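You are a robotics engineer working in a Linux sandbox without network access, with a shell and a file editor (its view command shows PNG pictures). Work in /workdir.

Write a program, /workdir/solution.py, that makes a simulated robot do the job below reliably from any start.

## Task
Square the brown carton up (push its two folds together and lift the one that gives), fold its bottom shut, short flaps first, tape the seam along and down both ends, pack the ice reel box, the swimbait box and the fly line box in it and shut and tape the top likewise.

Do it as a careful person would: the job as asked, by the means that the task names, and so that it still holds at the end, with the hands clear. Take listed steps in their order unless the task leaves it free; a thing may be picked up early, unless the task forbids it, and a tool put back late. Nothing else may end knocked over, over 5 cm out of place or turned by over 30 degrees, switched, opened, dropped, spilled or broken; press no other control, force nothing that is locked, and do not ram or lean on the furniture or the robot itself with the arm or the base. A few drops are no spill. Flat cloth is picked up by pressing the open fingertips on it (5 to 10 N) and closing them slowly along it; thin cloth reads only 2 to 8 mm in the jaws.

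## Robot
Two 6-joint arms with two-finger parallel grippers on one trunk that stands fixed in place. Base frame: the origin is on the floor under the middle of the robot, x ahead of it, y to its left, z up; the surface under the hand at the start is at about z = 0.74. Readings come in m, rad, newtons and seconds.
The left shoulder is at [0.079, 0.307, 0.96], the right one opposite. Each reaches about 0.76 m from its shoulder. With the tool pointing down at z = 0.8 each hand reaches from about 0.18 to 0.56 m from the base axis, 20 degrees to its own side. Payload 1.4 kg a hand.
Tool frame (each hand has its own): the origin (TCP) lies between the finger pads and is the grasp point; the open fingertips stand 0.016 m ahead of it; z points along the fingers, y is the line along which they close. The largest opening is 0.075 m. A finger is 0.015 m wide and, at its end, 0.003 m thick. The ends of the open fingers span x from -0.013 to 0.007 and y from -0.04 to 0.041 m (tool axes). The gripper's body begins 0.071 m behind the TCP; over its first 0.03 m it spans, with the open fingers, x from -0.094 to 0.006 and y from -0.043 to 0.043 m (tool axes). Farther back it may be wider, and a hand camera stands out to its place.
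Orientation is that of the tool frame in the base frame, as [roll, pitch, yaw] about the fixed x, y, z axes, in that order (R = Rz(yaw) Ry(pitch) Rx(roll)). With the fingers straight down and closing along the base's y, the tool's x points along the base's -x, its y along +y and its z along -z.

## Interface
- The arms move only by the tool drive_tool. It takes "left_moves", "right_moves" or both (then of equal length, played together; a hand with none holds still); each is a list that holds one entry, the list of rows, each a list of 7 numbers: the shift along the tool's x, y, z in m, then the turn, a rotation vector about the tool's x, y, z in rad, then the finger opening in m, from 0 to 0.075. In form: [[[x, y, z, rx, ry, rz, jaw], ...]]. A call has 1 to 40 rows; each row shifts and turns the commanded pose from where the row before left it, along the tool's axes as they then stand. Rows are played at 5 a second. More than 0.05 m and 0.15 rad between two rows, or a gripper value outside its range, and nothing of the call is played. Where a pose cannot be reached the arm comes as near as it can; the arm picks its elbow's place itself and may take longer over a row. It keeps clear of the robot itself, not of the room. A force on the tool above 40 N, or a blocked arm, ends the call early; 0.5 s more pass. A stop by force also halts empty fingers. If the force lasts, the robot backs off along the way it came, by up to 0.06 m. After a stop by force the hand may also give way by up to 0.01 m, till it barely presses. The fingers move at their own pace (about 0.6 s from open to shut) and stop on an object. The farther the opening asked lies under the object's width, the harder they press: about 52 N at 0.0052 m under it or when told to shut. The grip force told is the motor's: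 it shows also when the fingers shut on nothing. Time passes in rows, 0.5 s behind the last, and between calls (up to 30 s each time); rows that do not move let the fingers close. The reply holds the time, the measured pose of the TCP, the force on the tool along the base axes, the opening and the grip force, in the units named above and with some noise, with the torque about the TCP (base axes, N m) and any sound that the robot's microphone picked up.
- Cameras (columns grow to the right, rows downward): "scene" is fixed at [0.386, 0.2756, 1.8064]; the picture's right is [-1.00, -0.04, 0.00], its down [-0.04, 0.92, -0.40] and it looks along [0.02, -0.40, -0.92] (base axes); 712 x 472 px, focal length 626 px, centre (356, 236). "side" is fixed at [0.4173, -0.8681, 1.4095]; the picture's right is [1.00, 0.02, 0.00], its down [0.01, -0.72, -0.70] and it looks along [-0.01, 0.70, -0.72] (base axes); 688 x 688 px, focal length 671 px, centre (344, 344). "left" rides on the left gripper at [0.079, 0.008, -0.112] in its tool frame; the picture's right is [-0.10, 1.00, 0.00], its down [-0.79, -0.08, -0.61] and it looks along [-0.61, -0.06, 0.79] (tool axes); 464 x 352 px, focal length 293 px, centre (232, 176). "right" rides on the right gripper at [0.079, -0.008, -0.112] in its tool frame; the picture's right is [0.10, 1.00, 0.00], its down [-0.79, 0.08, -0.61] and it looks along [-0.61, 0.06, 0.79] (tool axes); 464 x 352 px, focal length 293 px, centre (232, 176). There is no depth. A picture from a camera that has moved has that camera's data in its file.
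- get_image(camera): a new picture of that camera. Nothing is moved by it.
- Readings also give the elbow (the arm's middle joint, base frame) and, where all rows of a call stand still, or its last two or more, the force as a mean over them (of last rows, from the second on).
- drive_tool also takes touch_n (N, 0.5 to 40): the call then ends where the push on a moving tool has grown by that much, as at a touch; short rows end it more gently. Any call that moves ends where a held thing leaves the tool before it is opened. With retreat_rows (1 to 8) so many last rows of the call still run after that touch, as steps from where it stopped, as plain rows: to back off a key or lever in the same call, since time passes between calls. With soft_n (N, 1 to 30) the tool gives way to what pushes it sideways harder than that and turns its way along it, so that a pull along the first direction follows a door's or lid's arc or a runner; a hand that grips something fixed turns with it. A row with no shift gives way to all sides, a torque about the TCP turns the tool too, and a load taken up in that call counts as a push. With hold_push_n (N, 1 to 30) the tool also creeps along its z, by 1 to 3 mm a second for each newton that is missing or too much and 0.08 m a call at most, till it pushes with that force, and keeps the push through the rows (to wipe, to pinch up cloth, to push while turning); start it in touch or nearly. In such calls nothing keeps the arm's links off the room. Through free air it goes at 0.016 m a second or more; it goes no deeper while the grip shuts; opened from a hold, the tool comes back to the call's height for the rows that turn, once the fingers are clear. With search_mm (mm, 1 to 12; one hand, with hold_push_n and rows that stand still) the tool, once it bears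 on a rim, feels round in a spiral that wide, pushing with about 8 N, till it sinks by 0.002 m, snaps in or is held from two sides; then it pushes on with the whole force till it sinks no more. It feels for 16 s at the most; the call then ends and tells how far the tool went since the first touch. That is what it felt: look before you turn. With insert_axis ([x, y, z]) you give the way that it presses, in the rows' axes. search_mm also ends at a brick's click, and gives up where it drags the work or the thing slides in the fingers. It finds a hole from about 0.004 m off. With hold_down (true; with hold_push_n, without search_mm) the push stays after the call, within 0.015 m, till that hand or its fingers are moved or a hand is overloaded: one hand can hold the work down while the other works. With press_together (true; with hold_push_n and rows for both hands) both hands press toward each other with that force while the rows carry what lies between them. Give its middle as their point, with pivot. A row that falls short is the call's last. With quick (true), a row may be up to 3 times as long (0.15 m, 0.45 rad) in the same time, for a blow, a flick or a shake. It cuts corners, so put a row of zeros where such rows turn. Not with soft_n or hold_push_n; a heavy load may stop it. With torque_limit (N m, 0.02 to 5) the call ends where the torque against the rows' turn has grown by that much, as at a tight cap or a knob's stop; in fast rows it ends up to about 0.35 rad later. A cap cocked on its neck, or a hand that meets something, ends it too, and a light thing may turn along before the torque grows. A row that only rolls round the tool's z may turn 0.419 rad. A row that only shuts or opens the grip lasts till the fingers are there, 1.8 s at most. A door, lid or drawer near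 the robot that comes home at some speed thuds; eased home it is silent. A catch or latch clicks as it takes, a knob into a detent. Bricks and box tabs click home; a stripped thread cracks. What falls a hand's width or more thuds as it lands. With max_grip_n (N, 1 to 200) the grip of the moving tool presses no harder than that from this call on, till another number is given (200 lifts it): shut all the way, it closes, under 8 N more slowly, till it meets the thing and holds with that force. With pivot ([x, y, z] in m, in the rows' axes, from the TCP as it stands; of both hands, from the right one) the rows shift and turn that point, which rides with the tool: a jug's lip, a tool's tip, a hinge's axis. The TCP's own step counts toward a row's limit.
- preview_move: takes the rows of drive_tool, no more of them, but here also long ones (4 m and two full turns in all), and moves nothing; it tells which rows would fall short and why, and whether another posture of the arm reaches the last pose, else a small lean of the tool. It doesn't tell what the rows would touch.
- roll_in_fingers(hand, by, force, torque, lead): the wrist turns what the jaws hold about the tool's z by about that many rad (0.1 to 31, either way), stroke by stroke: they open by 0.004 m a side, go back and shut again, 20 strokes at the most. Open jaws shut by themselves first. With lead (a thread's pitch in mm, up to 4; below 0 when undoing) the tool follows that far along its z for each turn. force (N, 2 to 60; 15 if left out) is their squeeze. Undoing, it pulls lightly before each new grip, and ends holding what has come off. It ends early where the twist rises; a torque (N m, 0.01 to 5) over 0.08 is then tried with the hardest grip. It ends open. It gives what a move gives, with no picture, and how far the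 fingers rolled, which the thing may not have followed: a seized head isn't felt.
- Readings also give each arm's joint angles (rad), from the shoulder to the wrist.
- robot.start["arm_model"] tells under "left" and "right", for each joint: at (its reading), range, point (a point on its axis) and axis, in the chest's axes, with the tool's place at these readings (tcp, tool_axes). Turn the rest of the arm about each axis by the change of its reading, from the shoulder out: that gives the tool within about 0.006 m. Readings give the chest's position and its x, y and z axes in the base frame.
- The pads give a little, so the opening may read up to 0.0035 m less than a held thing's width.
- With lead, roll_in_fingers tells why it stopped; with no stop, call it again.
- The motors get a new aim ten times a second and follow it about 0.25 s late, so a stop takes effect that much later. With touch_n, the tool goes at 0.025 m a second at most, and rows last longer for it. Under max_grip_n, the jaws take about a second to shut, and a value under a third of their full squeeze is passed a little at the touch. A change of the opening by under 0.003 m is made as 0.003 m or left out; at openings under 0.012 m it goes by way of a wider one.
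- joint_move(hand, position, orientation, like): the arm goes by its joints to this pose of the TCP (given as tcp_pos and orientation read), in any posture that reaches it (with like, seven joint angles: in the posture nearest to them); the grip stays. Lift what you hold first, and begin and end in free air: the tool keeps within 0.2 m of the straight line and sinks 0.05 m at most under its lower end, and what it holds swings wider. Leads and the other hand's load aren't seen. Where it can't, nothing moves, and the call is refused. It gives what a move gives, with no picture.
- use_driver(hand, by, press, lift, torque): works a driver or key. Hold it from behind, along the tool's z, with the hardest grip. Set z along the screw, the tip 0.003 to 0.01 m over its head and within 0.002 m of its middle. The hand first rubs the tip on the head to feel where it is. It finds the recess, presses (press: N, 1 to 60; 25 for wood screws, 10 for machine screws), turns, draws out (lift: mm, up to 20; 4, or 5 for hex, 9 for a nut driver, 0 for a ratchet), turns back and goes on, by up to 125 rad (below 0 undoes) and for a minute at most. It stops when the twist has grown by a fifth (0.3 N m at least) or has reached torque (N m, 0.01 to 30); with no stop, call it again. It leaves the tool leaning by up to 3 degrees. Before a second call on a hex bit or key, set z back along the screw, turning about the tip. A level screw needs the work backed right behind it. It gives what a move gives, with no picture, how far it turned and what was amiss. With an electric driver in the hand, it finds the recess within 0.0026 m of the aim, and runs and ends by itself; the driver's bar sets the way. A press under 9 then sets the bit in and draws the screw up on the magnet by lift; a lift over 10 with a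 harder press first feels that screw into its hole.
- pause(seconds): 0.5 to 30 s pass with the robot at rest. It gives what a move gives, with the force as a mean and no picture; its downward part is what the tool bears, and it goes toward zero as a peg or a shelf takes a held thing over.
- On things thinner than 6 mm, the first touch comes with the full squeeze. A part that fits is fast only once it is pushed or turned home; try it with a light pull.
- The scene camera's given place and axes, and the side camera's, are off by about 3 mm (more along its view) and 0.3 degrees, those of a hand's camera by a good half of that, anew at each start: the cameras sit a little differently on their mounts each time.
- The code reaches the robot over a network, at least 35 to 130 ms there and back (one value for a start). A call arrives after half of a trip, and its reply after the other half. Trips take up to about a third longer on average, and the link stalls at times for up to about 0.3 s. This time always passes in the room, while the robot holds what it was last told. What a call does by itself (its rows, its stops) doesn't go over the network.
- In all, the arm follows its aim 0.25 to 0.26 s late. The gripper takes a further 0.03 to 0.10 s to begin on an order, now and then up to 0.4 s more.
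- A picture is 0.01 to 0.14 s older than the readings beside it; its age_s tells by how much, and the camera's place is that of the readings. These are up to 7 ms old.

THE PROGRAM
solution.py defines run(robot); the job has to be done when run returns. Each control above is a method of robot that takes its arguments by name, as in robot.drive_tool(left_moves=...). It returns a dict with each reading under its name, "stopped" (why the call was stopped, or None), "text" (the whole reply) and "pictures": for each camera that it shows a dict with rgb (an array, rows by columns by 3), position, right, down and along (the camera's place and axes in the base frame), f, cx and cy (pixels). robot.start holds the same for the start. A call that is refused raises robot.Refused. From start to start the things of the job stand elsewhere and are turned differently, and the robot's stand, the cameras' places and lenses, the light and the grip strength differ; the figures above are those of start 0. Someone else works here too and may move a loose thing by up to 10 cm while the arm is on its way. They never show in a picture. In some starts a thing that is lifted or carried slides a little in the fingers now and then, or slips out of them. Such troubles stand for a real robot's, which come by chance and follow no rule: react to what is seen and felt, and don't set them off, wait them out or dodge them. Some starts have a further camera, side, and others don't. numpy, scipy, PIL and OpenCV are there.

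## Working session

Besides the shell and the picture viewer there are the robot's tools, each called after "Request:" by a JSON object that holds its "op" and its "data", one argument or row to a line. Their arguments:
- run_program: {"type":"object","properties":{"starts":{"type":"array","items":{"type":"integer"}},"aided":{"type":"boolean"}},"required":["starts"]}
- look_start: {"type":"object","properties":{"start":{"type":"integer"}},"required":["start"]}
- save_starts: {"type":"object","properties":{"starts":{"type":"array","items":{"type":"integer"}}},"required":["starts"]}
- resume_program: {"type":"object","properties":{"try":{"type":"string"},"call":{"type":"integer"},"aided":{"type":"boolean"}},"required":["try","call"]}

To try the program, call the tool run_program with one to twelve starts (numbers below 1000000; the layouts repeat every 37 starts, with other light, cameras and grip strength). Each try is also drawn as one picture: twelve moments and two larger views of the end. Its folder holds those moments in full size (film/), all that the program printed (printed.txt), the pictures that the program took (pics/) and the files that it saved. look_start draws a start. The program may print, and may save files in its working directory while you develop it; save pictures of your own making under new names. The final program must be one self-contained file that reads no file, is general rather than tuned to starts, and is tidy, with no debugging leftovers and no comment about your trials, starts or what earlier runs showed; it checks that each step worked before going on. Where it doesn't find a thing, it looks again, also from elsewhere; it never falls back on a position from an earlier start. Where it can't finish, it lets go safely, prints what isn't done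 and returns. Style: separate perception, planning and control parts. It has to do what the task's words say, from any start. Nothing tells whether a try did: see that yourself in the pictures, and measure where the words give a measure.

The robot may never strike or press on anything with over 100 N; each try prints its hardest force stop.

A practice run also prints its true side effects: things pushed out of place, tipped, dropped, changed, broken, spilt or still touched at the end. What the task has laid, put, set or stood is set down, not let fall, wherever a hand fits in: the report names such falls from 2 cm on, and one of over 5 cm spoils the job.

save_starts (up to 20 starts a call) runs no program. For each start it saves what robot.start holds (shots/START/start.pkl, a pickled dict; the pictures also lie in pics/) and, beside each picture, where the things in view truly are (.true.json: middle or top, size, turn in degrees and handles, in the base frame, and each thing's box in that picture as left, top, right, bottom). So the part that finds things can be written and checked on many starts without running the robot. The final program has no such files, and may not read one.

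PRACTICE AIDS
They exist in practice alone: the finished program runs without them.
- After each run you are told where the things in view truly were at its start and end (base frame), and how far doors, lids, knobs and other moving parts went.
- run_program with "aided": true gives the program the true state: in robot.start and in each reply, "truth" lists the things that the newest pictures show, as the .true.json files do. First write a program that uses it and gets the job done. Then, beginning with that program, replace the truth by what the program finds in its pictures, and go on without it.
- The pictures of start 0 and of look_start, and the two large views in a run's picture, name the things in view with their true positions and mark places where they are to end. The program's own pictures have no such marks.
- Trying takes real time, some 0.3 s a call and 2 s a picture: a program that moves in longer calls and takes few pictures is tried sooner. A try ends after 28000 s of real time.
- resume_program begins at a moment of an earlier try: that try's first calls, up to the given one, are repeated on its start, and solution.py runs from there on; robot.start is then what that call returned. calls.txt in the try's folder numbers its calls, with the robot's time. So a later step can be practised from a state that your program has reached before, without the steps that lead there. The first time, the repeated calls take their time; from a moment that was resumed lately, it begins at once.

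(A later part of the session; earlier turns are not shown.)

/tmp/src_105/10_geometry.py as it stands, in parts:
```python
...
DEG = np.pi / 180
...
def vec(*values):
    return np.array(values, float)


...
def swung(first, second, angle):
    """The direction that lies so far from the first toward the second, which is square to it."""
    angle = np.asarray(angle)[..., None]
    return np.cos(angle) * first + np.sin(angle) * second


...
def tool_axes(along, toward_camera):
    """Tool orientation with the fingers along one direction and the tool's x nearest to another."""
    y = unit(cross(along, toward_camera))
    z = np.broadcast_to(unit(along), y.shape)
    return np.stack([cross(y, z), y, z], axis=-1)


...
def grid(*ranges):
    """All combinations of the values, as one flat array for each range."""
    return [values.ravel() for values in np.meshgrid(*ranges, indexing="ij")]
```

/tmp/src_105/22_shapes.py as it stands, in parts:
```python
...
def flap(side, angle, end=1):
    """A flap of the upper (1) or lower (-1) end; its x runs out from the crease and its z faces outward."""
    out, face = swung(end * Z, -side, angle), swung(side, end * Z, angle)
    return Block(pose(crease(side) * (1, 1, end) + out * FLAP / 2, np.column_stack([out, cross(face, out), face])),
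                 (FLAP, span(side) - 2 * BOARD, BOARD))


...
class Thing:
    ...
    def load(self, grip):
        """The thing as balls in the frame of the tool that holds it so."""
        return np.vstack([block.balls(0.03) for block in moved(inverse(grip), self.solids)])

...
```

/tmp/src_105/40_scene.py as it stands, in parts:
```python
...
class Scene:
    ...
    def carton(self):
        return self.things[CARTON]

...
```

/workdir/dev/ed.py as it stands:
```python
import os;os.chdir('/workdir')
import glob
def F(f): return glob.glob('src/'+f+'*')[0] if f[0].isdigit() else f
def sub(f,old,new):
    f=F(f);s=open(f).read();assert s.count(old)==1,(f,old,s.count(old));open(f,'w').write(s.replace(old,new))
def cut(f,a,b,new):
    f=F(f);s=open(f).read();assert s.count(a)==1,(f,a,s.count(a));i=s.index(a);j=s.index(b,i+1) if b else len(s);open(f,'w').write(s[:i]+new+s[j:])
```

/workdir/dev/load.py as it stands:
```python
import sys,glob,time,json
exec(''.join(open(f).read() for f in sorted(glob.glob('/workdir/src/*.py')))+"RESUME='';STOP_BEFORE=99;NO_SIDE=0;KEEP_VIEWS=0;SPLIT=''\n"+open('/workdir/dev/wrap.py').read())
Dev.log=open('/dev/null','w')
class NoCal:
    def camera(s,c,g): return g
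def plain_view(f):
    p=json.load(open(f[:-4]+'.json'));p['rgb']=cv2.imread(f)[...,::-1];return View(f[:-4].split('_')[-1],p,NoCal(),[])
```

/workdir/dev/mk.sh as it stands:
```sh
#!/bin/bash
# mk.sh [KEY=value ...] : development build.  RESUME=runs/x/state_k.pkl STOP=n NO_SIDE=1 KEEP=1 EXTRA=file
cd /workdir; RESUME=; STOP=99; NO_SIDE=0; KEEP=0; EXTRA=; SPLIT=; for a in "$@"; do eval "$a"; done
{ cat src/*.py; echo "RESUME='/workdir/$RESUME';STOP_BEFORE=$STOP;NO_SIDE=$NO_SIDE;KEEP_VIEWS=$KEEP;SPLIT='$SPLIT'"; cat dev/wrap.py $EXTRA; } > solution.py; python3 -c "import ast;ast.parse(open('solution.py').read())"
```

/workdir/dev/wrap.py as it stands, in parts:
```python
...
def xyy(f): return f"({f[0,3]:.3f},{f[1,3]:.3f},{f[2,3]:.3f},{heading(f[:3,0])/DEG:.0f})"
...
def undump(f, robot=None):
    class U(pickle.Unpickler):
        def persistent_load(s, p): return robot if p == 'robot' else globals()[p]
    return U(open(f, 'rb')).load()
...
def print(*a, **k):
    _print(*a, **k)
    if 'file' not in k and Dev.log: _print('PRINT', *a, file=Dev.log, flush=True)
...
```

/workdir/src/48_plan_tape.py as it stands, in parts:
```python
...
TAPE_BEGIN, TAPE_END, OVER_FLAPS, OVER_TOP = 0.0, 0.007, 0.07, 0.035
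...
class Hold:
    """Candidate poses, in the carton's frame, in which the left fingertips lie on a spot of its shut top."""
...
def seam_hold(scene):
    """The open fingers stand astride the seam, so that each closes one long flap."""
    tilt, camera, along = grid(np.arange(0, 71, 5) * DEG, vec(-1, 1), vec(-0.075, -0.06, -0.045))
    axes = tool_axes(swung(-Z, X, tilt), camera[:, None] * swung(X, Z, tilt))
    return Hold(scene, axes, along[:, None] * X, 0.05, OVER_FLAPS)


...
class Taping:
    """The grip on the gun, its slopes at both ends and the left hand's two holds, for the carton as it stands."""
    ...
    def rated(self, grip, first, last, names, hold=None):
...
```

```bash
cd /workdir && cat > dev/hold.py <<'E'
from load import *
for f in sorted(glob.glob('/workdir/runs/107_*/state_7.pkl')+glob.glob('/workdir/runs/107_*/state_14.pkl')):
    job=undump(f)[0];s=job.scene;o=f[14:]+' '+xyy(s.carton.frame)
    for al in (-0.075,-0.06,-0.045,-0.03,-0.015):
        def seam_hold(scene):
            tilt, camera, along = grid(np.arange(0, 71, 5) * DEG, vec(-1, 1), vec(al))
            axes = tool_axes(swung(-Z, X, tilt), camera[:, None] * swung(X, Z, tilt))
            return Hold(scene, axes, along[:, None] * X, 0.05, OVER_FLAPS)
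        import load;load.seam_hold=seam_hold
        try:
            t=Taping(s);h=seam_hold(s);r=max((t.rated(t.grip,first,0,["start","corner"],h) for first in (-86,-92,-100)),key=lambda p:p[0])
            o+=f' | {al}: w{t.worth:.2f} st{r[0]:.2f} {r[1]} tilt{np.arccos(-r[3][0][2,2])/DEG:.0f} cam{r[3][0][2,0]:+.0f}'
        except Mishap as m:o+=f' | {al}: none'
    print(o,flush=True)
E
cd dev && python3 hold.py
```

```text
107_start225/state_14.pkl (0.427,-0.182,0.792,-40) | -0.075: w0.26 st0.35 -86 tilt70 cam-1 | -0.06: w0.26 st0.31 -86 tilt70 cam-1 | -0.045: w0.25 st0.24 -86 tilt70 cam-1 | -0.03: w0.18 st0.16 -86 tilt70 cam-1 | -0.015: w0.10 st0.09 -86 tilt70 cam-1
107_start225/state_7.pkl (0.419,-0.189,0.867,-32) | -0.075: w0.28 st0.31 -86 tilt70 cam-1 | -0.06: w0.28 st0.31 -86 tilt70 cam-1 | -0.045: w0.26 st0.24 -86 tilt70 cam-1 | -0.03: w0.18 st0.16 -86 tilt70 cam-1 | -0.015: w0.10 st0.09 -86 tilt70 cam-1
107_start228/state_14.pkl (0.413,-0.182,0.792,-40) | -0.075: w0.15 st0.30 -86 tilt70 cam-1 | -0.06: w0.15 st0.30 -86 tilt70 cam-1 | -0.045: w0.14 st0.24 -86 tilt70 cam-1 | -0.03: w0.14 st0.16 -86 tilt70 cam-1 | -0.015: w0.10 st0.09 -86 tilt70 cam-1
107_start228/state_7.pkl (0.413,-0.186,0.867,-42) | -0.075: w0.27 st0.30 -86 tilt70 cam-1 | -0.06: w0.27 st0.30 -86 tilt70 cam-1 | -0.045: w0.26 st0.24 -86 tilt70 cam-1 | -0.03: w0.18 st0.16 -86 tilt70 cam-1 | -0.015: w0.10 st0.09 -86 tilt70 cam-1
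107_start234/state_14.pkl (0.415,-0.184,0.792,-39) | -0.075: w0.15 st0.34 -86 tilt70 cam-1 | -0.06: w0.15 st0.31 -86 tilt70 cam-1 | -0.045: w0.15 st0.24 -86 tilt70 cam-1 | -0.03: w0.14 st0.16 -86 tilt70 cam-1 | -0.015: w0.10 st0.09 -86 tilt70 cam-1
107_start234/state_7.pkl (0.422,-0.179,0.867,-34) | -0.075: w0.30 st0.32 -86 tilt70 cam-1 | -0.06: w0.30 st0.31 -86 tilt70 cam-1 | -0.045: w0.26 st0.24 -86 tilt70 cam-1 | -0.03: w0.18 st0.16 -86 tilt70 cam-1 | -0.015: w0.10 st0.09 -86 tilt70 cam-1
107_start251/state_14.pkl (0.424,-0.184,0.792,-39) | -0.075: w0.24 st0.34 -86 tilt70 cam-1 | -0.06: w0.24 st0.31 -86 tilt70 cam-1 | -0.045: w0.24 st0.24 -86 tilt70 cam-1 | -0.03: w0.18 st0.16 -86 tilt70 cam-1 | -0.015: w0.10 st0.09 -86 tilt70 cam-1
107_start251/state_7.pkl (0.419,-0.192,0.867,-34) | -0.075: w0.28 st0.31 -86 tilt70 cam-1 | -0.06: w0.28 st0.31 -86 tilt70 cam-1 | -0.045: w0.26 st0.24 -86 tilt70 cam-1 | -0.03: w0.18 st0.16 -86 tilt70 cam-1 | -0.015: w0.10 st0.09 -86 tilt70 cam-1
```

```bash
cd /workdir && python3 - <<'E'
import sys;sys.path.insert(0,'dev')
from ed import *
sub('48','''    """The open fingers stand astride the seam, so that each closes one long flap."""
''','''    """The open fingers stand astride the seam, so that each closes one long flap.

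    They press near the middle, as a carton that stands on its flaps would else tip away from the roller.
    """
''')
sub('48','''    return Hold(scene, axes, along[:, None] * X, 0.05, OVER_FLAPS)''','''    return Hold(scene, axes, along[:, None] * X, 0.05, OVER_FLAPS, 7 * (along.max() - along))''')
sub('48','vec(-0.075, -0.06, -0.045))','vec(-0.07, -0.055, -0.04))')
E
bash dev/mk.sh STOP=8; bash dev/at.sh 107_start228 7; bash dev/at.sh 107_start251 7;bash dev/at.sh 107_start225 7; cat dev/at.sh
```

```text
107_start228 7 ['252', '446.2', 's', 'pause']
107_start251 7 ['296', '526.0', 's', 'pause']
107_start225 7 ['256', '447.3', 's', 'pause']
#!/bin/bash
# at.sh RUN STEP : the call at which to resume
d=$(ls -d /workdir/runs/$1*); python3 - "$d" "$2" <<'E'
import sys
d,k=sys.argv[1:]; t=1000*float(open(f'{d}/state_{k}.key').readline())
L=[l.split() for l in open(d+'/calls.txt')]; L=[l for l in L if len(l)>3 and l[3]=='pause']
print(d.split('/')[-1],k,min(L,key=lambda l:abs(float(l[1])-t)))
E
```

```bash
cd /workdir && bash dev/mk.sh
```

```text
(no output)
```

Request:
{"op": "run_program", "data": {
  "starts": [300,301,302,303,304,305,306,307,308,309,310,311],
  "aided": true
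}}

```text
start 300: the program ran to its end; ended at 1184 s after 686 calls; force stops 0; side effects: none; picture: runs/108_start300/film.png
truly, at the start (base frame, m): brown carton middle [0.342, -0.228, 0.742], turned -72.0 degrees; ice reel box middle [0.275, -0.032, 0.76], turned 180.0 degrees; brown carton inside top [0.299, -0.242, 0.818], turned -72.0 degrees; swimbait box middle [0.41, 0.169, 0.755], turned -56.0 degrees; fly line box middle [0.445, 0.015, 0.757], turned 175.0 degrees; brown carton left wall middle [0.331, -0.195, 0.748], turned to 2.0 degrees (shut 90.0, open 0.0); brown carton back wall middle [0.388, -0.371, 0.751], turned to 178.0 degrees (shut 90.0, open 0.0); brown carton front bottom flap middle [0.257, -0.255, 0.742], turned to 0.0 degrees (shut 90.0, open 0.0); brown carton left bottom flap middle [0.25, -0.221, 0.748], turned to 0.0 degrees (shut 90.0, open 0.0); brown carton front top flap middle [0.426, -0.201, 0.742], turned to 0.0 degrees (shut 90.0, open 0.0); brown carton back bottom flap middle [0.303, -0.398, 0.751], turned to 0.0 degrees (shut 90.0, open 0.0); brown carton left top flap middle [0.412, -0.169, 0.748], turned to 0.0 degrees (shut 90.0, open 0.0); brown carton back top flap middle [0.472, -0.343, 0.751], turned to 0.0 degrees (shut 90.0, open 0.0); brown carton right wall middle [0.399, -0.404, 0.744], turned to 2.0 degrees (shut 90.0, open 0.0); brown carton right bottom flap middle [0.318, -0.43, 0.744], turned to -0.0 degrees (shut 90.0, open 0.0); brown carton right top flap middle [0.479, -0.378, 0.744], turned to -0.0 degrees (shut 90.0, open 0.0)
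truly, at the end (base frame, m): brown carton middle [0.47, -0.128, 0.792], turned -39.0 degrees; red tape gun middle [0.409, -0.595, 0.769], turned 10.0 degrees; brown carton back wall middle [0.378, -0.251, 0.792], turned to 92.1 degrees (shut 90.0, open 0.0); brown carton back top flap middle [0.402, -0.222, 0.843], turned to 90.3 degrees (shut 90.0, open 0.0); brown carton right top flap middle [0.481, -0.237, 0.839], turned to 90.1 degrees (shut 90.0, open 0.0)
truly, parts that move: brown carton left wall turns from 90 (shut) to 0 (open) degrees: 2 at the start, 2 to 135 on the way, 87.9 at the end; brown carton back wall turns from 90 (shut) to 0 (open) degrees: 178 at the start, 45 to 178 on the way, 92.1 at the end; brown carton front bottom flap turns from 90 (shut) to 0 (open) degrees: 0 at the start, 0 to 90.3 on the way, 90.1 at the end; brown carton left bottom flap turns from 90 (shut) to 0 (open) degrees: 0 at the start, -5.2 to 147.6 on the way, 89.7 at the end; brown carton front top flap turns from 90 (shut) to 0 (open) degrees: 0 at the start, -0.3 to 90.3 on the way, 90.3 at the end; brown carton back bottom flap turns from 90 (shut) to 0 (open) degrees: 0 at the start, 0 to 90.3 on the way, 90 at the end; brown carton left top flap turns from 90 (shut) to 0 (open) degrees: 0 at the start, 0 to 145.7 on the way, 90.2 at the end; brown carton back top flap turns from 90 (shut) to 0 (open) degrees: 0 at the start, -1.5 to 90.4 on the way, 90.3 at the end
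end call 686 t=1184 real=1459 w88? b 90? 90? 90? 90? t 90? 90 90? 90 @0.470,-0.128,0.792 y-39 t90

start 301: the program ran to its end; ended at 1163 s after 701 calls; force stops 0; side effects: none; picture: runs/108_start301/film.png
truly, at the start (base frame, m): brown carton middle [0.411, -0.037, 0.742], turned -76.0 degrees; ice reel box middle [0.404, 0.22, 0.76], turned -75.0 degrees; brown carton inside top [0.367, -0.048, 0.818], turned -76.0 degrees; swimbait box middle [0.392, 0.356, 0.755], turned 152.0 degrees; fly line box middle [0.561, 0.262, 0.757], turned 23.0 degrees; brown carton left bottom flap middle [0.32, -0.024, 0.748], turned to 0.0 degrees (shut 90.0, open 0.0); brown carton front bottom flap middle [0.325, -0.059, 0.742], turned to 0.0 degrees (shut 90.0, open 0.0); brown carton left wall middle [0.402, -0.003, 0.748], turned to 2.0 degrees (shut 90.0, open 0.0); brown carton back bottom flap middle [0.362, -0.205, 0.751], turned to 0.0 degrees (shut 90.0, open 0.0); brown carton right bottom flap middle [0.374, -0.238, 0.744], turned to -0.0 degrees (shut 90.0, open 0.0); brown carton back wall middle [0.448, -0.183, 0.751], turned to 178.0 degrees (shut 90.0, open 0.0); brown carton left top flap middle [0.484, 0.018, 0.748], turned to 0.0 degrees (shut 90.0, open 0.0); brown carton front top flap middle [0.497, -0.015, 0.742], turned to 0.0 degrees (shut 90.0, open 0.0); brown carton right wall middle [0.456, -0.217, 0.744], turned to 2.0 degrees (shut 90.0, open 0.0); brown carton back top flap middle [0.534, -0.161, 0.751], turned to 0.0 degrees (shut 90.0, open 0.0); brown carton right top flap middle [0.539, -0.196, 0.744], turned to -0.0 degrees (shut 90.0, open 0.0)
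truly, at the end (base frame, m): brown carton middle [0.469, -0.129, 0.792], turned -40.0 degrees; red tape gun middle [0.412, -0.399, 0.769], turned 9.0 degrees; brown carton back wall middle [0.375, -0.25, 0.792], turned to 92.0 degrees (shut 90.0, open 0.0); brown carton back top flap middle [0.399, -0.221, 0.843], turned to 90.3 degrees (shut 90.0, open 0.0); brown carton right top flap middle [0.478, -0.238, 0.839], turned to 90.2 degrees (shut 90.0, open 0.0); brown carton back bottom flap middle [0.399, -0.221, 0.742], turned to 90.0 degrees (shut 90.0, open 0.0); brown carton left top flap middle [0.366, -0.142, 0.839], turned to 90.3 degrees (shut 90.0, open 0.0); brown carton right wall middle [0.508, -0.261, 0.792], turned to 88.0 degrees (shut 90.0, open 0.0); brown carton front top flap middle [0.445, -0.158, 0.843], turned to 90.3 degrees (shut 90.0, open 0.0); brown carton left wall middle [0.336, -0.118, 0.792], turned to 88.0 degrees (shut 90.0, open 0.0)
truly, parts that move: brown carton left bottom flap turns from 90 (shut) to 0 (open) degrees: 0 at the start, -5.3 to 149.4 on the way, 89.7 at the end; brown carton front bottom flap turns from 90 (shut) to 0 (open) degrees: 0 at the start, -1.5 to 90.3 on the way, 90 at the end; brown carton left wall turns from 90 (shut) to 0 (open) degrees: 2 at the start, 2 to 135 on the way, 88 at the end; brown carton back bottom flap turns from 90 (shut) to 0 (open) degrees: 0 at the start, -0.9 to 90.3 on the way, 90 at the end; brown carton right bottom flap turns from 90 (shut) to 0 (open) degrees: -0 at the start, -0.5 to 144.5 on the way, 89.7 at the end; brown carton back wall turns from 90 (shut) to 0 (open) degrees: 178 at the start, 45 to 178 on the way, 92 at the end; brown carton left top flap turns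 from 90 (shut) to 0 (open) degrees: 0 at the start, 0 to 148.3 on the way, 90.3 at the end; brown carton front top flap turns from 90 (shut) to 0 (open) degrees: 0 at the start, -0.4 to 90.3 on the way, 90.3 at the end
end call 701 t=1163 real=1446 w88 b 90? 90? 90? 90 t 90 90 90 90 @0.469,-0.129,0.792 y-40 t90

start 302: the program ran to its end; ended at 1160 s after 680 calls; force stops 0; side effects: none; picture: runs/108_start302/film.png
truly, at the start (base frame, m): brown carton middle [0.513, -0.082, 0.742], turned -70.0 degrees; ice reel box middle [0.385, 0.119, 0.76], turned -17.0 degrees; brown carton inside top [0.471, -0.097, 0.818], turned -70.0 degrees; swimbait box middle [0.479, 0.261, 0.755], turned 169.0 degrees; fly line box middle [0.648, 0.121, 0.757], turned -174.0 degrees; brown carton left bottom flap middle [0.421, -0.078, 0.748], turned to 0.0 degrees (shut 90.0, open 0.0); brown carton front bottom flap middle [0.43, -0.112, 0.742], turned to 0.0 degrees (shut 90.0, open 0.0); brown carton left wall middle [0.501, -0.049, 0.748], turned to 2.0 degrees (shut 90.0, open 0.0); brown carton back bottom flap middle [0.481, -0.253, 0.751], turned to 0.0 degrees (shut 90.0, open 0.0); brown carton right bottom flap middle [0.497, -0.285, 0.744], turned to -0.0 degrees (shut 90.0, open 0.0); brown carton left top flap middle [0.581, -0.02, 0.748], turned to 0.0 degrees (shut 90.0, open 0.0); brown carton back wall middle [0.564, -0.223, 0.751], turned to 178.0 degrees (shut 90.0, open 0.0); brown carton front top flap middle [0.597, -0.052, 0.742], turned to 0.0 degrees (shut 90.0, open 0.0); brown carton right wall middle [0.577, -0.256, 0.744], turned to 2.0 degrees (shut 90.0, open 0.0); brown carton back top flap middle [0.648, -0.192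, 0.751], turned to 0.0 degrees (shut 90.0, open 0.0); brown carton right top flap middle [0.656, -0.227, 0.744], turned to -0.0 degrees (shut 90.0, open 0.0)
truly, at the end (base frame, m): brown carton middle [0.468, -0.127, 0.792], turned -39.0 degrees; brown carton back top flap middle [0.4, -0.221, 0.843], turned to 90.3 degrees (shut 90.0, open 0.0); brown carton back wall middle [0.376, -0.25, 0.792], turned to 92.6 degrees (shut 90.0, open 0.0); brown carton right top flap middle [0.478, -0.236, 0.839], turned to 90.1 degrees (shut 90.0, open 0.0); brown carton left top flap middle [0.366, -0.141, 0.839], turned to 90.3 degrees (shut 90.0, open 0.0); brown carton front top flap middle [0.444, -0.157, 0.843], turned to 90.3 degrees (shut 90.0, open 0.0); red tape gun middle [0.516, -0.497, 0.769], turned 10.0 degrees; brown carton right wall middle [0.509, -0.259, 0.792], turned to 87.4 degrees (shut 90.0, open 0.0); brown carton back bottom flap middle [0.4, -0.221, 0.742], turned to 90.0 degrees (shut 90.0, open 0.0); brown carton left wall middle [0.336, -0.118, 0.792], turned to 87.4 degrees (shut 90.0, open 0.0)
truly, parts that move: brown carton left bottom flap turns from 90 (shut) to 0 (open) degrees: 0 at the start, -5.3 to 148 on the way, 89.7 at the end; brown carton front bottom flap turns from 90 (shut) to 0 (open) degrees: 0 at the start, 0 to 90.3 on the way, 90 at the end; brown carton left wall turns from 90 (shut) to 0 (open) degrees: 2 at the start, 2 to 135 on the way, 87.4 at the end; brown carton back bottom flap turns from 90 (shut) to 0 (open) degrees: 0 at the start, 0 to 90.3 on the way, 90 at the end; brown carton right bottom flap turns from 90 (shut) to 0 (open) degrees: -0 at the start, -0.1 to 147.8 on the way, 89.7 at the end;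 brown carton left top flap turns from 90 (shut) to 0 (open) degrees: 0 at the start, 0 to 148.8 on the way, 90.3 at the end; brown carton back wall turns from 90 (shut) to 0 (open) degrees: 178 at the start, 45 to 178 on the way, 92.6 at the end; brown carton front top flap turns from 90 (shut) to 0 (open) degrees: 0 at the start, 0 to 90.3 on the way, 90.3 at the end
end call 680 t=1160 real=1418 w87 b 90? 90? 90? 90 t 90 90 90 90 @0.468,-0.127,0.792 y-39 t90

start 303: the program ran to its end; ended at 1247 s after 722 calls; force stops 0; side effects: none; picture: runs/108_start303/film.png
truly, at the start (base frame, m): ice reel box middle [0.281, 0.12, 0.76], turned 81.0 degrees; brown carton inside top [0.281, -0.25, 0.818], turned -47.0 degrees; swimbait box middle [0.391, 0.06, 0.755], turned -91.0 degrees; fly line box middle [0.483, 0.015, 0.757], turned 31.0 degrees; brown carton left wall middle [0.29, -0.194, 0.748], turned to 2.0 degrees (shut 90.0, open 0.0); brown carton left bottom flap middle [0.228, -0.252, 0.748], turned to 0.0 degrees (shut 90.0, open 0.0); brown carton front bottom flap middle [0.249, -0.28, 0.742], turned to 0.0 degrees (shut 90.0, open 0.0); brown carton left top flap middle [0.352, -0.136, 0.748], turned to 0.0 degrees (shut 90.0, open 0.0); brown carton back wall middle [0.416, -0.329, 0.751], turned to 178.0 degrees (shut 90.0, open 0.0); brown carton front top flap middle [0.378, -0.159, 0.742], turned to 0.0 degrees (shut 90.0, open 0.0); brown carton back bottom flap middle [0.351, -0.39, 0.751], turned to 0.0 degrees (shut 90.0, open 0.0); brown carton back top flap middle [0.481, -0.268, 0.751], turned to 0.0 degrees (shut 90.0, open 0.0); brown carton right bottom flap middle [0.378, -0.413, 0.744], turned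 to -0.0 degrees (shut 90.0, open 0.0); red tape gun middle [0.364, -0.596, 0.769], turned 10.0 degrees; carton leaflet middle [0.7, -0.201, 0.873], turned -80.0 degrees
truly, at the end (base frame, m): brown carton middle [0.471, -0.124, 0.792], turned -39.0 degrees; brown carton back top flap middle [0.403, -0.217, 0.843], turned to 90.3 degrees (shut 90.0, open 0.0); brown carton back wall middle [0.379, -0.247, 0.792], turned to 92.6 degrees (shut 90.0, open 0.0); brown carton right top flap middle [0.481, -0.233, 0.839], turned to 90.0 degrees (shut 90.0, open 0.0); brown carton left top flap middle [0.369, -0.137, 0.839], turned to 90.0 degrees (shut 90.0, open 0.0); brown carton front top flap middle [0.447, -0.153, 0.843], turned to 90.3 degrees (shut 90.0, open 0.0); brown carton right wall middle [0.511, -0.256, 0.792], turned to 87.4 degrees (shut 90.0, open 0.0); brown carton left wall middle [0.338, -0.114, 0.792], turned to 87.4 degrees (shut 90.0, open 0.0); red tape gun middle [0.359, -0.595, 0.769], turned 12.0 degrees
truly, parts that move: brown carton left wall turns from 90 (shut) to 0 (open) degrees: 2 at the start, 2 to 135 on the way, 87.4 at the end; brown carton left bottom flap turns from 90 (shut) to 0 (open) degrees: 0 at the start, -5.3 to 149.2 on the way, 89.7 at the end; brown carton front bottom flap turns from 90 (shut) to 0 (open) degrees: 0 at the start, -1.5 to 90.4 on the way, 90 at the end; brown carton left top flap turns from 90 (shut) to 0 (open) degrees: 0 at the start, 0 to 146.9 on the way, 90 at the end; brown carton back wall turns from 90 (shut) to 0 (open) degrees: 178 at the start, 45 to 178 on the way, 92.6 at the end; brown carton front top flap turns from 90 (shut) to 0 (open) degrees: 0 at the start, -1.4 to 90.3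 on the way, 90.3 at the end; brown carton back bottom flap turns from 90 (shut) to 0 (open) degrees: 0 at the start, 0 to 90.3 on the way, 90 at the end; brown carton back top flap turns from 90 (shut) to 0 (open) degrees: 0 at the start, -0.8 to 90.4 on the way, 90.3 at the end
end call 722 t=1247 real=1555 w87 b 90? 90? 90? 90? t 90 90 90 90 @0.471,-0.124,0.792 y-39 t90

start 304: the program ran to its end; ended at 1351 s after 813 calls; force stops 0; side effects: none; picture: runs/108_start304/film.png
truly, at the start (base frame, m): brown carton middle [0.554, -0.214, 0.742], turned -93.0 degrees; ice reel box middle [0.379, 0.043, 0.76], turned 153.0 degrees; brown carton inside top [0.509, -0.212, 0.818], turned -93.0 degrees; swimbait box middle [0.533, 0.08, 0.755], turned 137.0 degrees; fly line box middle [0.67, 0.115, 0.757], turned 119.0 degrees; brown carton front bottom flap middle [0.465, -0.209, 0.742], turned to 0.0 degrees (shut 90.0, open 0.0); brown carton left bottom flap middle [0.471, -0.174, 0.748], turned to 0.0 degrees (shut 90.0, open 0.0); brown carton back bottom flap middle [0.456, -0.359, 0.751], turned to 0.0 degrees (shut 90.0, open 0.0); brown carton right bottom flap middle [0.458, -0.394, 0.744], turned to -0.0 degrees (shut 90.0, open 0.0); brown carton left wall middle [0.556, -0.179, 0.748], turned to 2.0 degrees (shut 90.0, open 0.0); brown carton back wall middle [0.545, -0.364, 0.751], turned to 178.0 degrees (shut 90.0, open 0.0); brown carton right wall middle [0.543, -0.399, 0.744], turned to 2.0 degrees (shut 90.0, open 0.0); brown carton left top flap middle [0.64, -0.184, 0.748], turned to 0.0 degrees (shut 90.0, open 0.0); brown carton front top flap middle [0.642, -0.219, 0.742], turned to 0.0 degrees (shut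 90.0, open 0.0); brown carton back top flap middle [0.634, -0.369, 0.751], turned to 0.0 degrees (shut 90.0, open 0.0)
truly, at the end (base frame, m): brown carton middle [0.467, -0.119, 0.792], turned -37.0 degrees; brown carton back top flap middle [0.402, -0.215, 0.843], turned to 90.3 degrees (shut 90.0, open 0.0); brown carton back wall middle [0.379, -0.245, 0.792], turned to 92.6 degrees (shut 90.0, open 0.0); brown carton left top flap middle [0.365, -0.136, 0.839], turned to 90.1 degrees (shut 90.0, open 0.0); brown carton right top flap middle [0.481, -0.228, 0.839], turned to 90.2 degrees (shut 90.0, open 0.0); brown carton front top flap middle [0.444, -0.149, 0.843], turned to 90.3 degrees (shut 90.0, open 0.0); brown carton back bottom flap middle [0.402, -0.215, 0.742], turned to 90.0 degrees (shut 90.0, open 0.0); brown carton left wall middle [0.334, -0.114, 0.792], turned to 87.4 degrees (shut 90.0, open 0.0); brown carton right wall middle [0.512, -0.25, 0.792], turned to 87.4 degrees (shut 90.0, open 0.0); red tape gun middle [0.514, -0.546, 0.769], turned 10.0 degrees
truly, parts that move: brown carton front bottom flap turns from 90 (shut) to 0 (open) degrees: 0 at the start, 0 to 90.3 on the way, 90 at the end; brown carton left bottom flap turns from 90 (shut) to 0 (open) degrees: 0 at the start, -5.3 to 150.3 on the way, 89.7 at the end; brown carton back bottom flap turns from 90 (shut) to 0 (open) degrees: 0 at the start, 0 to 90.4 on the way, 90 at the end; brown carton right bottom flap turns from 90 (shut) to 0 (open) degrees: -0 at the start, -0.8 to 147.7 on the way, 89.7 at the end; brown carton left wall turns from 90 (shut) to 0 (open) degrees: 2 at the start, 2 to 135 on the way, 87.4 at the end; brown carton back wall turns from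 90 (shut) to 0 (open) degrees: 178 at the start, 45 to 178 on the way, 92.6 at the end; brown carton right wall turns from 90 (shut) to 0 (open) degrees: 2 at the start, 2 to 135 on the way, 87.4 at the end; brown carton left top flap turns from 90 (shut) to 0 (open) degrees: 0 at the start, 0 to 147.3 on the way, 90.1 at the end
trying again: stopped in row 4 (right hand): the arm was blocked (hand on something outside); the commanded pose is now the measured one
end call 813 t=1351 real=1758 w87 b 90? 90? 90? 90 t 90 90 90 90 @0.467,-0.119,0.792 y-37 t90

start 305: the program ran to its end; ended at 1269 s after 744 calls; force stops 0; side effects: none; picture: runs/108_start305/film.png
truly, at the start (base frame, m): brown carton middle [0.477, -0.096, 0.742], turned -111.0 degrees; ice reel box middle [0.335, 0.179, 0.76], turned -136.0 degrees; brown carton inside top [0.435, -0.08, 0.818], turned -111.0 degrees; swimbait box middle [0.46, 0.145, 0.755], turned -95.0 degrees; fly line box middle [0.587, 0.093, 0.757], turned -47.0 degrees; brown carton left bottom flap middle [0.41, -0.033, 0.748], turned to 0.0 degrees (shut 90.0, open 0.0); brown carton front bottom flap middle [0.394, -0.064, 0.742], turned to 0.0 degrees (shut 90.0, open 0.0); brown carton back bottom flap middle [0.341, -0.204, 0.751], turned to 0.0 degrees (shut 90.0, open 0.0); brown carton right bottom flap middle [0.332, -0.239, 0.744], turned to -0.0 degrees (shut 90.0, open 0.0); brown carton left wall middle [0.489, -0.063, 0.748], turned to 2.0 degrees (shut 90.0, open 0.0); brown carton back wall middle [0.424, -0.236, 0.751], turned to 178.0 degrees (shut 90.0, open 0.0); brown carton right wall middle [0.411, -0.269, 0.744], turned to 2.0 degrees (shut 90.0, open 0.0);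 brown carton left top flap middle [0.569, -0.093, 0.748], turned to 0.0 degrees (shut 90.0, open 0.0); brown carton back top flap middle [0.507, -0.268, 0.751], turned to 0.0 degrees (shut 90.0, open 0.0); brown carton front top flap middle [0.56, -0.127, 0.742], turned to 0.0 degrees (shut 90.0, open 0.0); brown carton right top flap middle [0.491, -0.299, 0.744], turned to -0.0 degrees (shut 90.0, open 0.0)
truly, at the end (base frame, m): brown carton middle [0.468, -0.122, 0.792], turned -40.0 degrees; red tape gun middle [0.468, -0.497, 0.769], turned 11.0 degrees; brown carton back wall middle [0.374, -0.244, 0.792], turned to 92.6 degrees (shut 90.0, open 0.0); brown carton back top flap middle [0.399, -0.215, 0.843], turned to 90.3 degrees (shut 90.0, open 0.0)
truly, parts that move: brown carton left bottom flap turns from 90 (shut) to 0 (open) degrees: 0 at the start, -5.3 to 148.4 on the way, 89.7 at the end; brown carton front bottom flap turns from 90 (shut) to 0 (open) degrees: 0 at the start, -0.4 to 90.3 on the way, 90 at the end; brown carton back bottom flap turns from 90 (shut) to 0 (open) degrees: 0 at the start, 0 to 90.3 on the way, 90 at the end; brown carton right bottom flap turns from 90 (shut) to 0 (open) degrees: -0 at the start, -0.1 to 147.5 on the way, 89.7 at the end; brown carton left wall turns from 90 (shut) to 0 (open) degrees: 2 at the start, 2 to 135 on the way, 87.4 at the end; brown carton back wall turns from 90 (shut) to 0 (open) degrees: 178 at the start, 45 to 178 on the way, 92.6 at the end; brown carton right wall turns from 90 (shut) to 0 (open) degrees: 2 at the start, 2 to 135 on the way, 87.4 at the end; brown carton left top flap turns from 90 (shut) to 0 (open) degrees: 0 at the start, 0 to 147.3 on the way, 90.2 at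 the end
end call 744 t=1269 real=1532 w87? b 90? 90? 90? 90? t 90? 90? 90? 90 @0.468,-0.122,0.792 y-40 t90

start 306: the program ran to its end; ended at 1153 s after 686 calls; force stops 0; side effects: none; picture: runs/108_start306/film.png
truly, at the start (base frame, m): ice reel box middle [0.396, 0.038, 0.76], turned 149.0 degrees; brown carton inside top [0.447, -0.168, 0.818], turned -111.0 degrees; swimbait box middle [0.576, 0.131, 0.755], turned -10.0 degrees; fly line box middle [0.527, 0.005, 0.757], turned 15.0 degrees; brown carton back bottom flap middle [0.352, -0.292, 0.751], turned to 0.0 degrees (shut 90.0, open 0.0); brown carton front bottom flap middle [0.406, -0.152, 0.742], turned to 0.0 degrees (shut 90.0, open 0.0); brown carton left bottom flap middle [0.422, -0.121, 0.748], turned to 0.0 degrees (shut 90.0, open 0.0); brown carton right bottom flap middle [0.343, -0.326, 0.744], turned to -0.0 degrees (shut 90.0, open 0.0); brown carton back wall middle [0.435, -0.324, 0.751], turned to 178.0 degrees (shut 90.0, open 0.0); brown carton left wall middle [0.501, -0.151, 0.748], turned to 2.0 degrees (shut 90.0, open 0.0); brown carton right wall middle [0.422, -0.357, 0.744], turned to 2.0 degrees (shut 90.0, open 0.0); brown carton back top flap middle [0.518, -0.356, 0.751], turned to 0.0 degrees (shut 90.0, open 0.0); brown carton front top flap middle [0.571, -0.216, 0.742], turned to 0.0 degrees (shut 90.0, open 0.0); brown carton left top flap middle [0.58, -0.182, 0.748], turned to 0.0 degrees (shut 90.0, open 0.0); brown carton right top flap middle [0.501, -0.387, 0.744], turned to -0.0 degrees (shut 90.0, open 0.0); red tape gun middle [0.464, -0.546, 0.769], turned 10.0 degrees
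truly, at the end (base frame, m): brown carton middle [0.472, -0.123, 0.792], turned -40.0 degrees; brown carton back top flap middle [0.403, -0.215, 0.843], turned to 90.3 degrees (shut 90.0, open 0.0); brown carton right top flap middle [0.481, -0.232, 0.839], turned to 90.3 degrees (shut 90.0, open 0.0); brown carton back wall middle [0.379, -0.245, 0.792], turned to 92.5 degrees (shut 90.0, open 0.0); brown carton left top flap middle [0.37, -0.135, 0.839], turned to 90.4 degrees (shut 90.0, open 0.0); brown carton front top flap middle [0.448, -0.152, 0.843], turned to 90.3 degrees (shut 90.0, open 0.0); brown carton right wall middle [0.511, -0.255, 0.792], turned to 87.5 degrees (shut 90.0, open 0.0); brown carton left wall middle [0.339, -0.112, 0.792], turned to 87.5 degrees (shut 90.0, open 0.0); brown carton back bottom flap middle [0.403, -0.215, 0.742], turned to 90.0 degrees (shut 90.0, open 0.0); red tape gun middle [0.464, -0.547, 0.769], turned 10.0 degrees; brown carton front bottom flap middle [0.448, -0.152, 0.742], turned to 90.0 degrees (shut 90.0, open 0.0)
truly, parts that move: brown carton back bottom flap turns from 90 (shut) to 0 (open) degrees: 0 at the start, 0 to 90.3 on the way, 90 at the end; brown carton front bottom flap turns from 90 (shut) to 0 (open) degrees: 0 at the start, 0 to 90.3 on the way, 90 at the end; brown carton left bottom flap turns from 90 (shut) to 0 (open) degrees: 0 at the start, -5.2 to 148.9 on the way, 89.7 at the end; brown carton right bottom flap turns from 90 (shut) to 0 (open) degrees: -0 at the start, -0 to 146.6 on the way, 89.7 at the end; brown carton back wall turns from 90 (shut) to 0 (open) degrees: 178 at the start, 45 to 178 on the way, 92.5 at the end; brown carton left wall turns from 90 (shut)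 to 0 (open) degrees: 2 at the start, 2 to 135 on the way, 87.5 at the end; brown carton right wall turns from 90 (shut) to 0 (open) degrees: 2 at the start, 2 to 135 on the way, 87.5 at the end; brown carton back top flap turns from 90 (shut) to 0 (open) degrees: 0 at the start, -1.7 to 90.4 on the way, 90.3 at the end
end call 686 t=1153 real=1424 w88 b 90? 90? 90 90 t 90 90 90 90 @0.472,-0.123,0.792 y-40 t90

start 307: the program ran to its end; ended at 1354 s after 760 calls; force stops 0; side effects: none; picture: runs/108_start307/film.png
truly, at the start (base frame, m): brown carton middle [0.394, -0.026, 0.742], turned -102.0 degrees; ice reel box middle [0.506, 0.219, 0.76], turned -69.0 degrees; brown carton inside top [0.35, -0.017, 0.818], turned -102.0 degrees; swimbait box middle [0.316, 0.266, 0.755], turned -180.0 degrees; fly line box middle [0.603, 0.153, 0.757], turned 104.0 degrees; brown carton front bottom flap middle [0.307, -0.008, 0.742], turned to 0.0 degrees (shut 90.0, open 0.0); brown carton left bottom flap middle [0.318, 0.026, 0.748], turned to 0.0 degrees (shut 90.0, open 0.0); brown carton back bottom flap middle [0.276, -0.154, 0.751], turned to 0.0 degrees (shut 90.0, open 0.0); brown carton left wall middle [0.401, 0.008, 0.748], turned to 2.0 degrees (shut 90.0, open 0.0); brown carton right bottom flap middle [0.273, -0.19, 0.744], turned to -0.0 degrees (shut 90.0, open 0.0); brown carton back wall middle [0.363, -0.173, 0.751], turned to 178.0 degrees (shut 90.0, open 0.0); brown carton right wall middle [0.356, -0.207, 0.744], turned to 2.0 degrees (shut 90.0, open 0.0); brown carton left top flap middle [0.484, -0.009, 0.748], turned to 0.0 degrees (shut 90.0, open 0.0); brown carton front top flap middle [0.481, -0.044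, 0.742], turned to 0.0 degrees (shut 90.0, open 0.0); brown carton back top flap middle [0.45, -0.191, 0.751], turned to 0.0 degrees (shut 90.0, open 0.0); brown carton right top flap middle [0.439, -0.224, 0.744], turned to -0.0 degrees (shut 90.0, open 0.0)
truly, at the end (base frame, m): brown carton middle [0.47, -0.122, 0.792], turned -39.0 degrees; red tape gun middle [0.424, -0.454, 0.769], turned 12.0 degrees; brown carton back wall middle [0.377, -0.244, 0.792], turned to 91.7 degrees (shut 90.0, open 0.0); brown carton back top flap middle [0.401, -0.214, 0.843], turned to 90.3 degrees (shut 90.0, open 0.0); brown carton right top flap middle [0.48, -0.23, 0.839], turned to 90.0 degrees (shut 90.0, open 0.0); brown carton left top flap middle [0.367, -0.136, 0.839], turned to 90.0 degrees (shut 90.0, open 0.0); brown carton right wall middle [0.511, -0.253, 0.792], turned to 88.3 degrees (shut 90.0, open 0.0)
truly, parts that move: brown carton front bottom flap turns from 90 (shut) to 0 (open) degrees: 0 at the start, -1.5 to 90.3 on the way, 90 at the end; brown carton left bottom flap turns from 90 (shut) to 0 (open) degrees: 0 at the start, -5.2 to 145.5 on the way, 89.7 at the end; brown carton back bottom flap turns from 90 (shut) to 0 (open) degrees: 0 at the start, -0.3 to 90.3 on the way, 90 at the end; brown carton left wall turns from 90 (shut) to 0 (open) degrees: 2 at the start, 2 to 135 on the way, 88.3 at the end; brown carton right bottom flap turns from 90 (shut) to 0 (open) degrees: -0 at the start, -0 to 146.6 on the way, 89.7 at the end; brown carton back wall turns from 90 (shut) to 0 (open) degrees: 178 at the start, 45 to 178 on the way, 91.7 at the end; brown carton right wall turns from 90 (shut) to 0 (open) degrees: 2 at the start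, 2 to 135 on the way, 88.3 at the end; brown carton left top flap turns from 90 (shut) to 0 (open) degrees: 0 at the start, 0 to 144.6 on the way, 90 at the end
trying again: the arms find no way to pack the fly line box
end call 760 t=1354 real=1670 w88 b 90? 90? 90? 90 t 90 90 90? 90 @0.470,-0.122,0.792 y-39 t90

start 308: the program ran to its end; ended at 1235 s after 739 calls; force stops 0; side effects: none; picture: runs/108_start308/film.png
truly, at the start (base frame, m): brown carton middle [0.459, -0.231, 0.742], turned -54.0 degrees; ice reel box middle [0.444, -0.024, 0.76], turned 14.0 degrees; brown carton inside top [0.423, -0.257, 0.818], turned -54.0 degrees; swimbait box middle [0.473, 0.075, 0.755], turned 161.0 degrees; fly line box middle [0.664, -0.047, 0.757], turned 0.0 degrees; brown carton left bottom flap middle [0.37, -0.252, 0.748], turned to 0.0 degrees (shut 90.0, open 0.0); brown carton front bottom flap middle [0.387, -0.283, 0.742], turned to 0.0 degrees (shut 90.0, open 0.0); brown carton left wall middle [0.439, -0.203, 0.748], turned to 2.0 degrees (shut 90.0, open 0.0); brown carton back bottom flap middle [0.474, -0.405, 0.751], turned to 0.0 degrees (shut 90.0, open 0.0); brown carton left top flap middle [0.508, -0.153, 0.748], turned to 0.0 degrees (shut 90.0, open 0.0); brown carton right bottom flap middle [0.498, -0.431, 0.744], turned to -0.0 degrees (shut 90.0, open 0.0); brown carton back wall middle [0.546, -0.353, 0.751], turned to 178.0 degrees (shut 90.0, open 0.0); brown carton front top flap middle [0.532, -0.18, 0.742], turned to 0.0 degrees (shut 90.0, open 0.0); brown carton back top flap middle [0.619, -0.302, 0.751], turned to 0.0 degrees (shut 90.0, open 0.0); red tape gun middle [0.514, -0.596, 0.769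], turned 10.0 degrees
truly, at the end (base frame, m): brown carton middle [0.474, -0.122, 0.792], turned -39.0 degrees; brown carton back wall middle [0.382, -0.245, 0.792], turned to 92.6 degrees (shut 90.0, open 0.0); brown carton back top flap middle [0.406, -0.215, 0.843], turned to 90.3 degrees (shut 90.0, open 0.0); brown carton right top flap middle [0.484, -0.231, 0.839], turned to 90.1 degrees (shut 90.0, open 0.0); brown carton back bottom flap middle [0.406, -0.215, 0.742], turned to 90.0 degrees (shut 90.0, open 0.0); brown carton left top flap middle [0.372, -0.135, 0.839], turned to 90.0 degrees (shut 90.0, open 0.0); brown carton right wall middle [0.514, -0.254, 0.792], turned to 87.4 degrees (shut 90.0, open 0.0); red tape gun middle [0.51, -0.598, 0.769], turned 10.0 degrees; brown carton front top flap middle [0.45, -0.151, 0.843], turned to 90.3 degrees (shut 90.0, open 0.0); brown carton left wall middle [0.341, -0.112, 0.792], turned to 87.4 degrees (shut 90.0, open 0.0); brown carton front bottom flap middle [0.45, -0.151, 0.742], turned to 90.0 degrees (shut 90.0, open 0.0)
truly, parts that move: brown carton left bottom flap turns from 90 (shut) to 0 (open) degrees: 0 at the start, -5.2 to 147.1 on the way, 89.7 at the end; brown carton front bottom flap turns from 90 (shut) to 0 (open) degrees: 0 at the start, -1.5 to 90.3 on the way, 90 at the end; brown carton left wall turns from 90 (shut) to 0 (open) degrees: 2 at the start, 2 to 135 on the way, 87.4 at the end; brown carton back bottom flap turns from 90 (shut) to 0 (open) degrees: 0 at the start, 0 to 90.3 on the way, 90 at the end; brown carton left top flap turns from 90 (shut) to 0 (open) degrees: 0 at the start, -0.4 to 147.3 on the way, 90 at the end; brown carton right bottom flap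 turns from 90 (shut) to 0 (open) degrees: -0 at the start, -0.4 to 146.5 on the way, 89.7 at the end; brown carton back wall turns from 90 (shut) to 0 (open) degrees: 178 at the start, 45 to 178 on the way, 92.6 at the end; brown carton front top flap turns from 90 (shut) to 0 (open) degrees: 0 at the start, 0 to 90.3 on the way, 90.3 at the end
end call 739 t=1235 real=1538 w87 b 90? 90? 90 90 t 90 90 90 90 @0.474,-0.122,0.792 y-39 t90

start 309: the program ran to its end; ended at 1249 s after 725 calls; force stops 0; side effects: none; picture: runs/108_start309/film.png
truly, at the start (base frame, m): brown carton middle [0.276, -0.104, 0.742], turned -73.0 degrees; ice reel box middle [0.213, 0.13, 0.76], turned -167.0 degrees; brown carton inside top [0.233, -0.117, 0.818], turned -73.0 degrees; swimbait box middle [0.316, 0.164, 0.755], turned 105.0 degrees; fly line box middle [0.433, 0.229, 0.757], turned -36.0 degrees; brown carton left wall middle [0.265, -0.07, 0.748], turned to 2.0 degrees (shut 90.0, open 0.0); brown carton left top flap middle [0.346, -0.045, 0.748], turned to 0.0 degrees (shut 90.0, open 0.0); brown carton front top flap middle [0.36, -0.077, 0.742], turned to 0.0 degrees (shut 90.0, open 0.0); brown carton left bottom flap middle [0.184, -0.095, 0.748], turned to 0.0 degrees (shut 90.0, open 0.0); brown carton front bottom flap middle [0.191, -0.13, 0.742], turned to 0.0 degrees (shut 90.0, open 0.0); brown carton back wall middle [0.32, -0.247, 0.751], turned to 178.0 degrees (shut 90.0, open 0.0); brown carton back top flap middle [0.405, -0.22, 0.751], turned to 0.0 degrees (shut 90.0, open 0.0); brown carton right top flap middle [0.412, -0.255, 0.744], turned to -0.0 degrees (shut 90.0, open 0.0); brown carton back bottom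 flap middle [0.236, -0.273, 0.751], turned to 0.0 degrees (shut 90.0, open 0.0); carton leaflet middle [0.639, -0.217, 0.873], turned -91.0 degrees
truly, at the end (base frame, m): brown carton middle [0.44, -0.133, 0.792], turned -53.0 degrees; red tape gun middle [0.362, -0.545, 0.769], turned 10.0 degrees; brown carton back wall middle [0.321, -0.23, 0.792], turned to 92.4 degrees (shut 90.0, open 0.0); brown carton back top flap middle [0.352, -0.207, 0.843], turned to 90.3 degrees (shut 90.0, open 0.0); brown carton right top flap middle [0.424, -0.241, 0.839], turned to 90.1 degrees (shut 90.0, open 0.0); brown carton right wall middle [0.448, -0.271, 0.792], turned to 87.6 degrees (shut 90.0, open 0.0); brown carton front top flap middle [0.41, -0.156, 0.843], turned to 90.3 degrees (shut 90.0, open 0.0); brown carton left top flap middle [0.337, -0.122, 0.839], turned to 90.1 degrees (shut 90.0, open 0.0); brown carton left wall middle [0.313, -0.092, 0.792], turned to 87.6 degrees (shut 90.0, open 0.0); carton leaflet middle [0.639, -0.217, 0.873], turned -91.0 degrees
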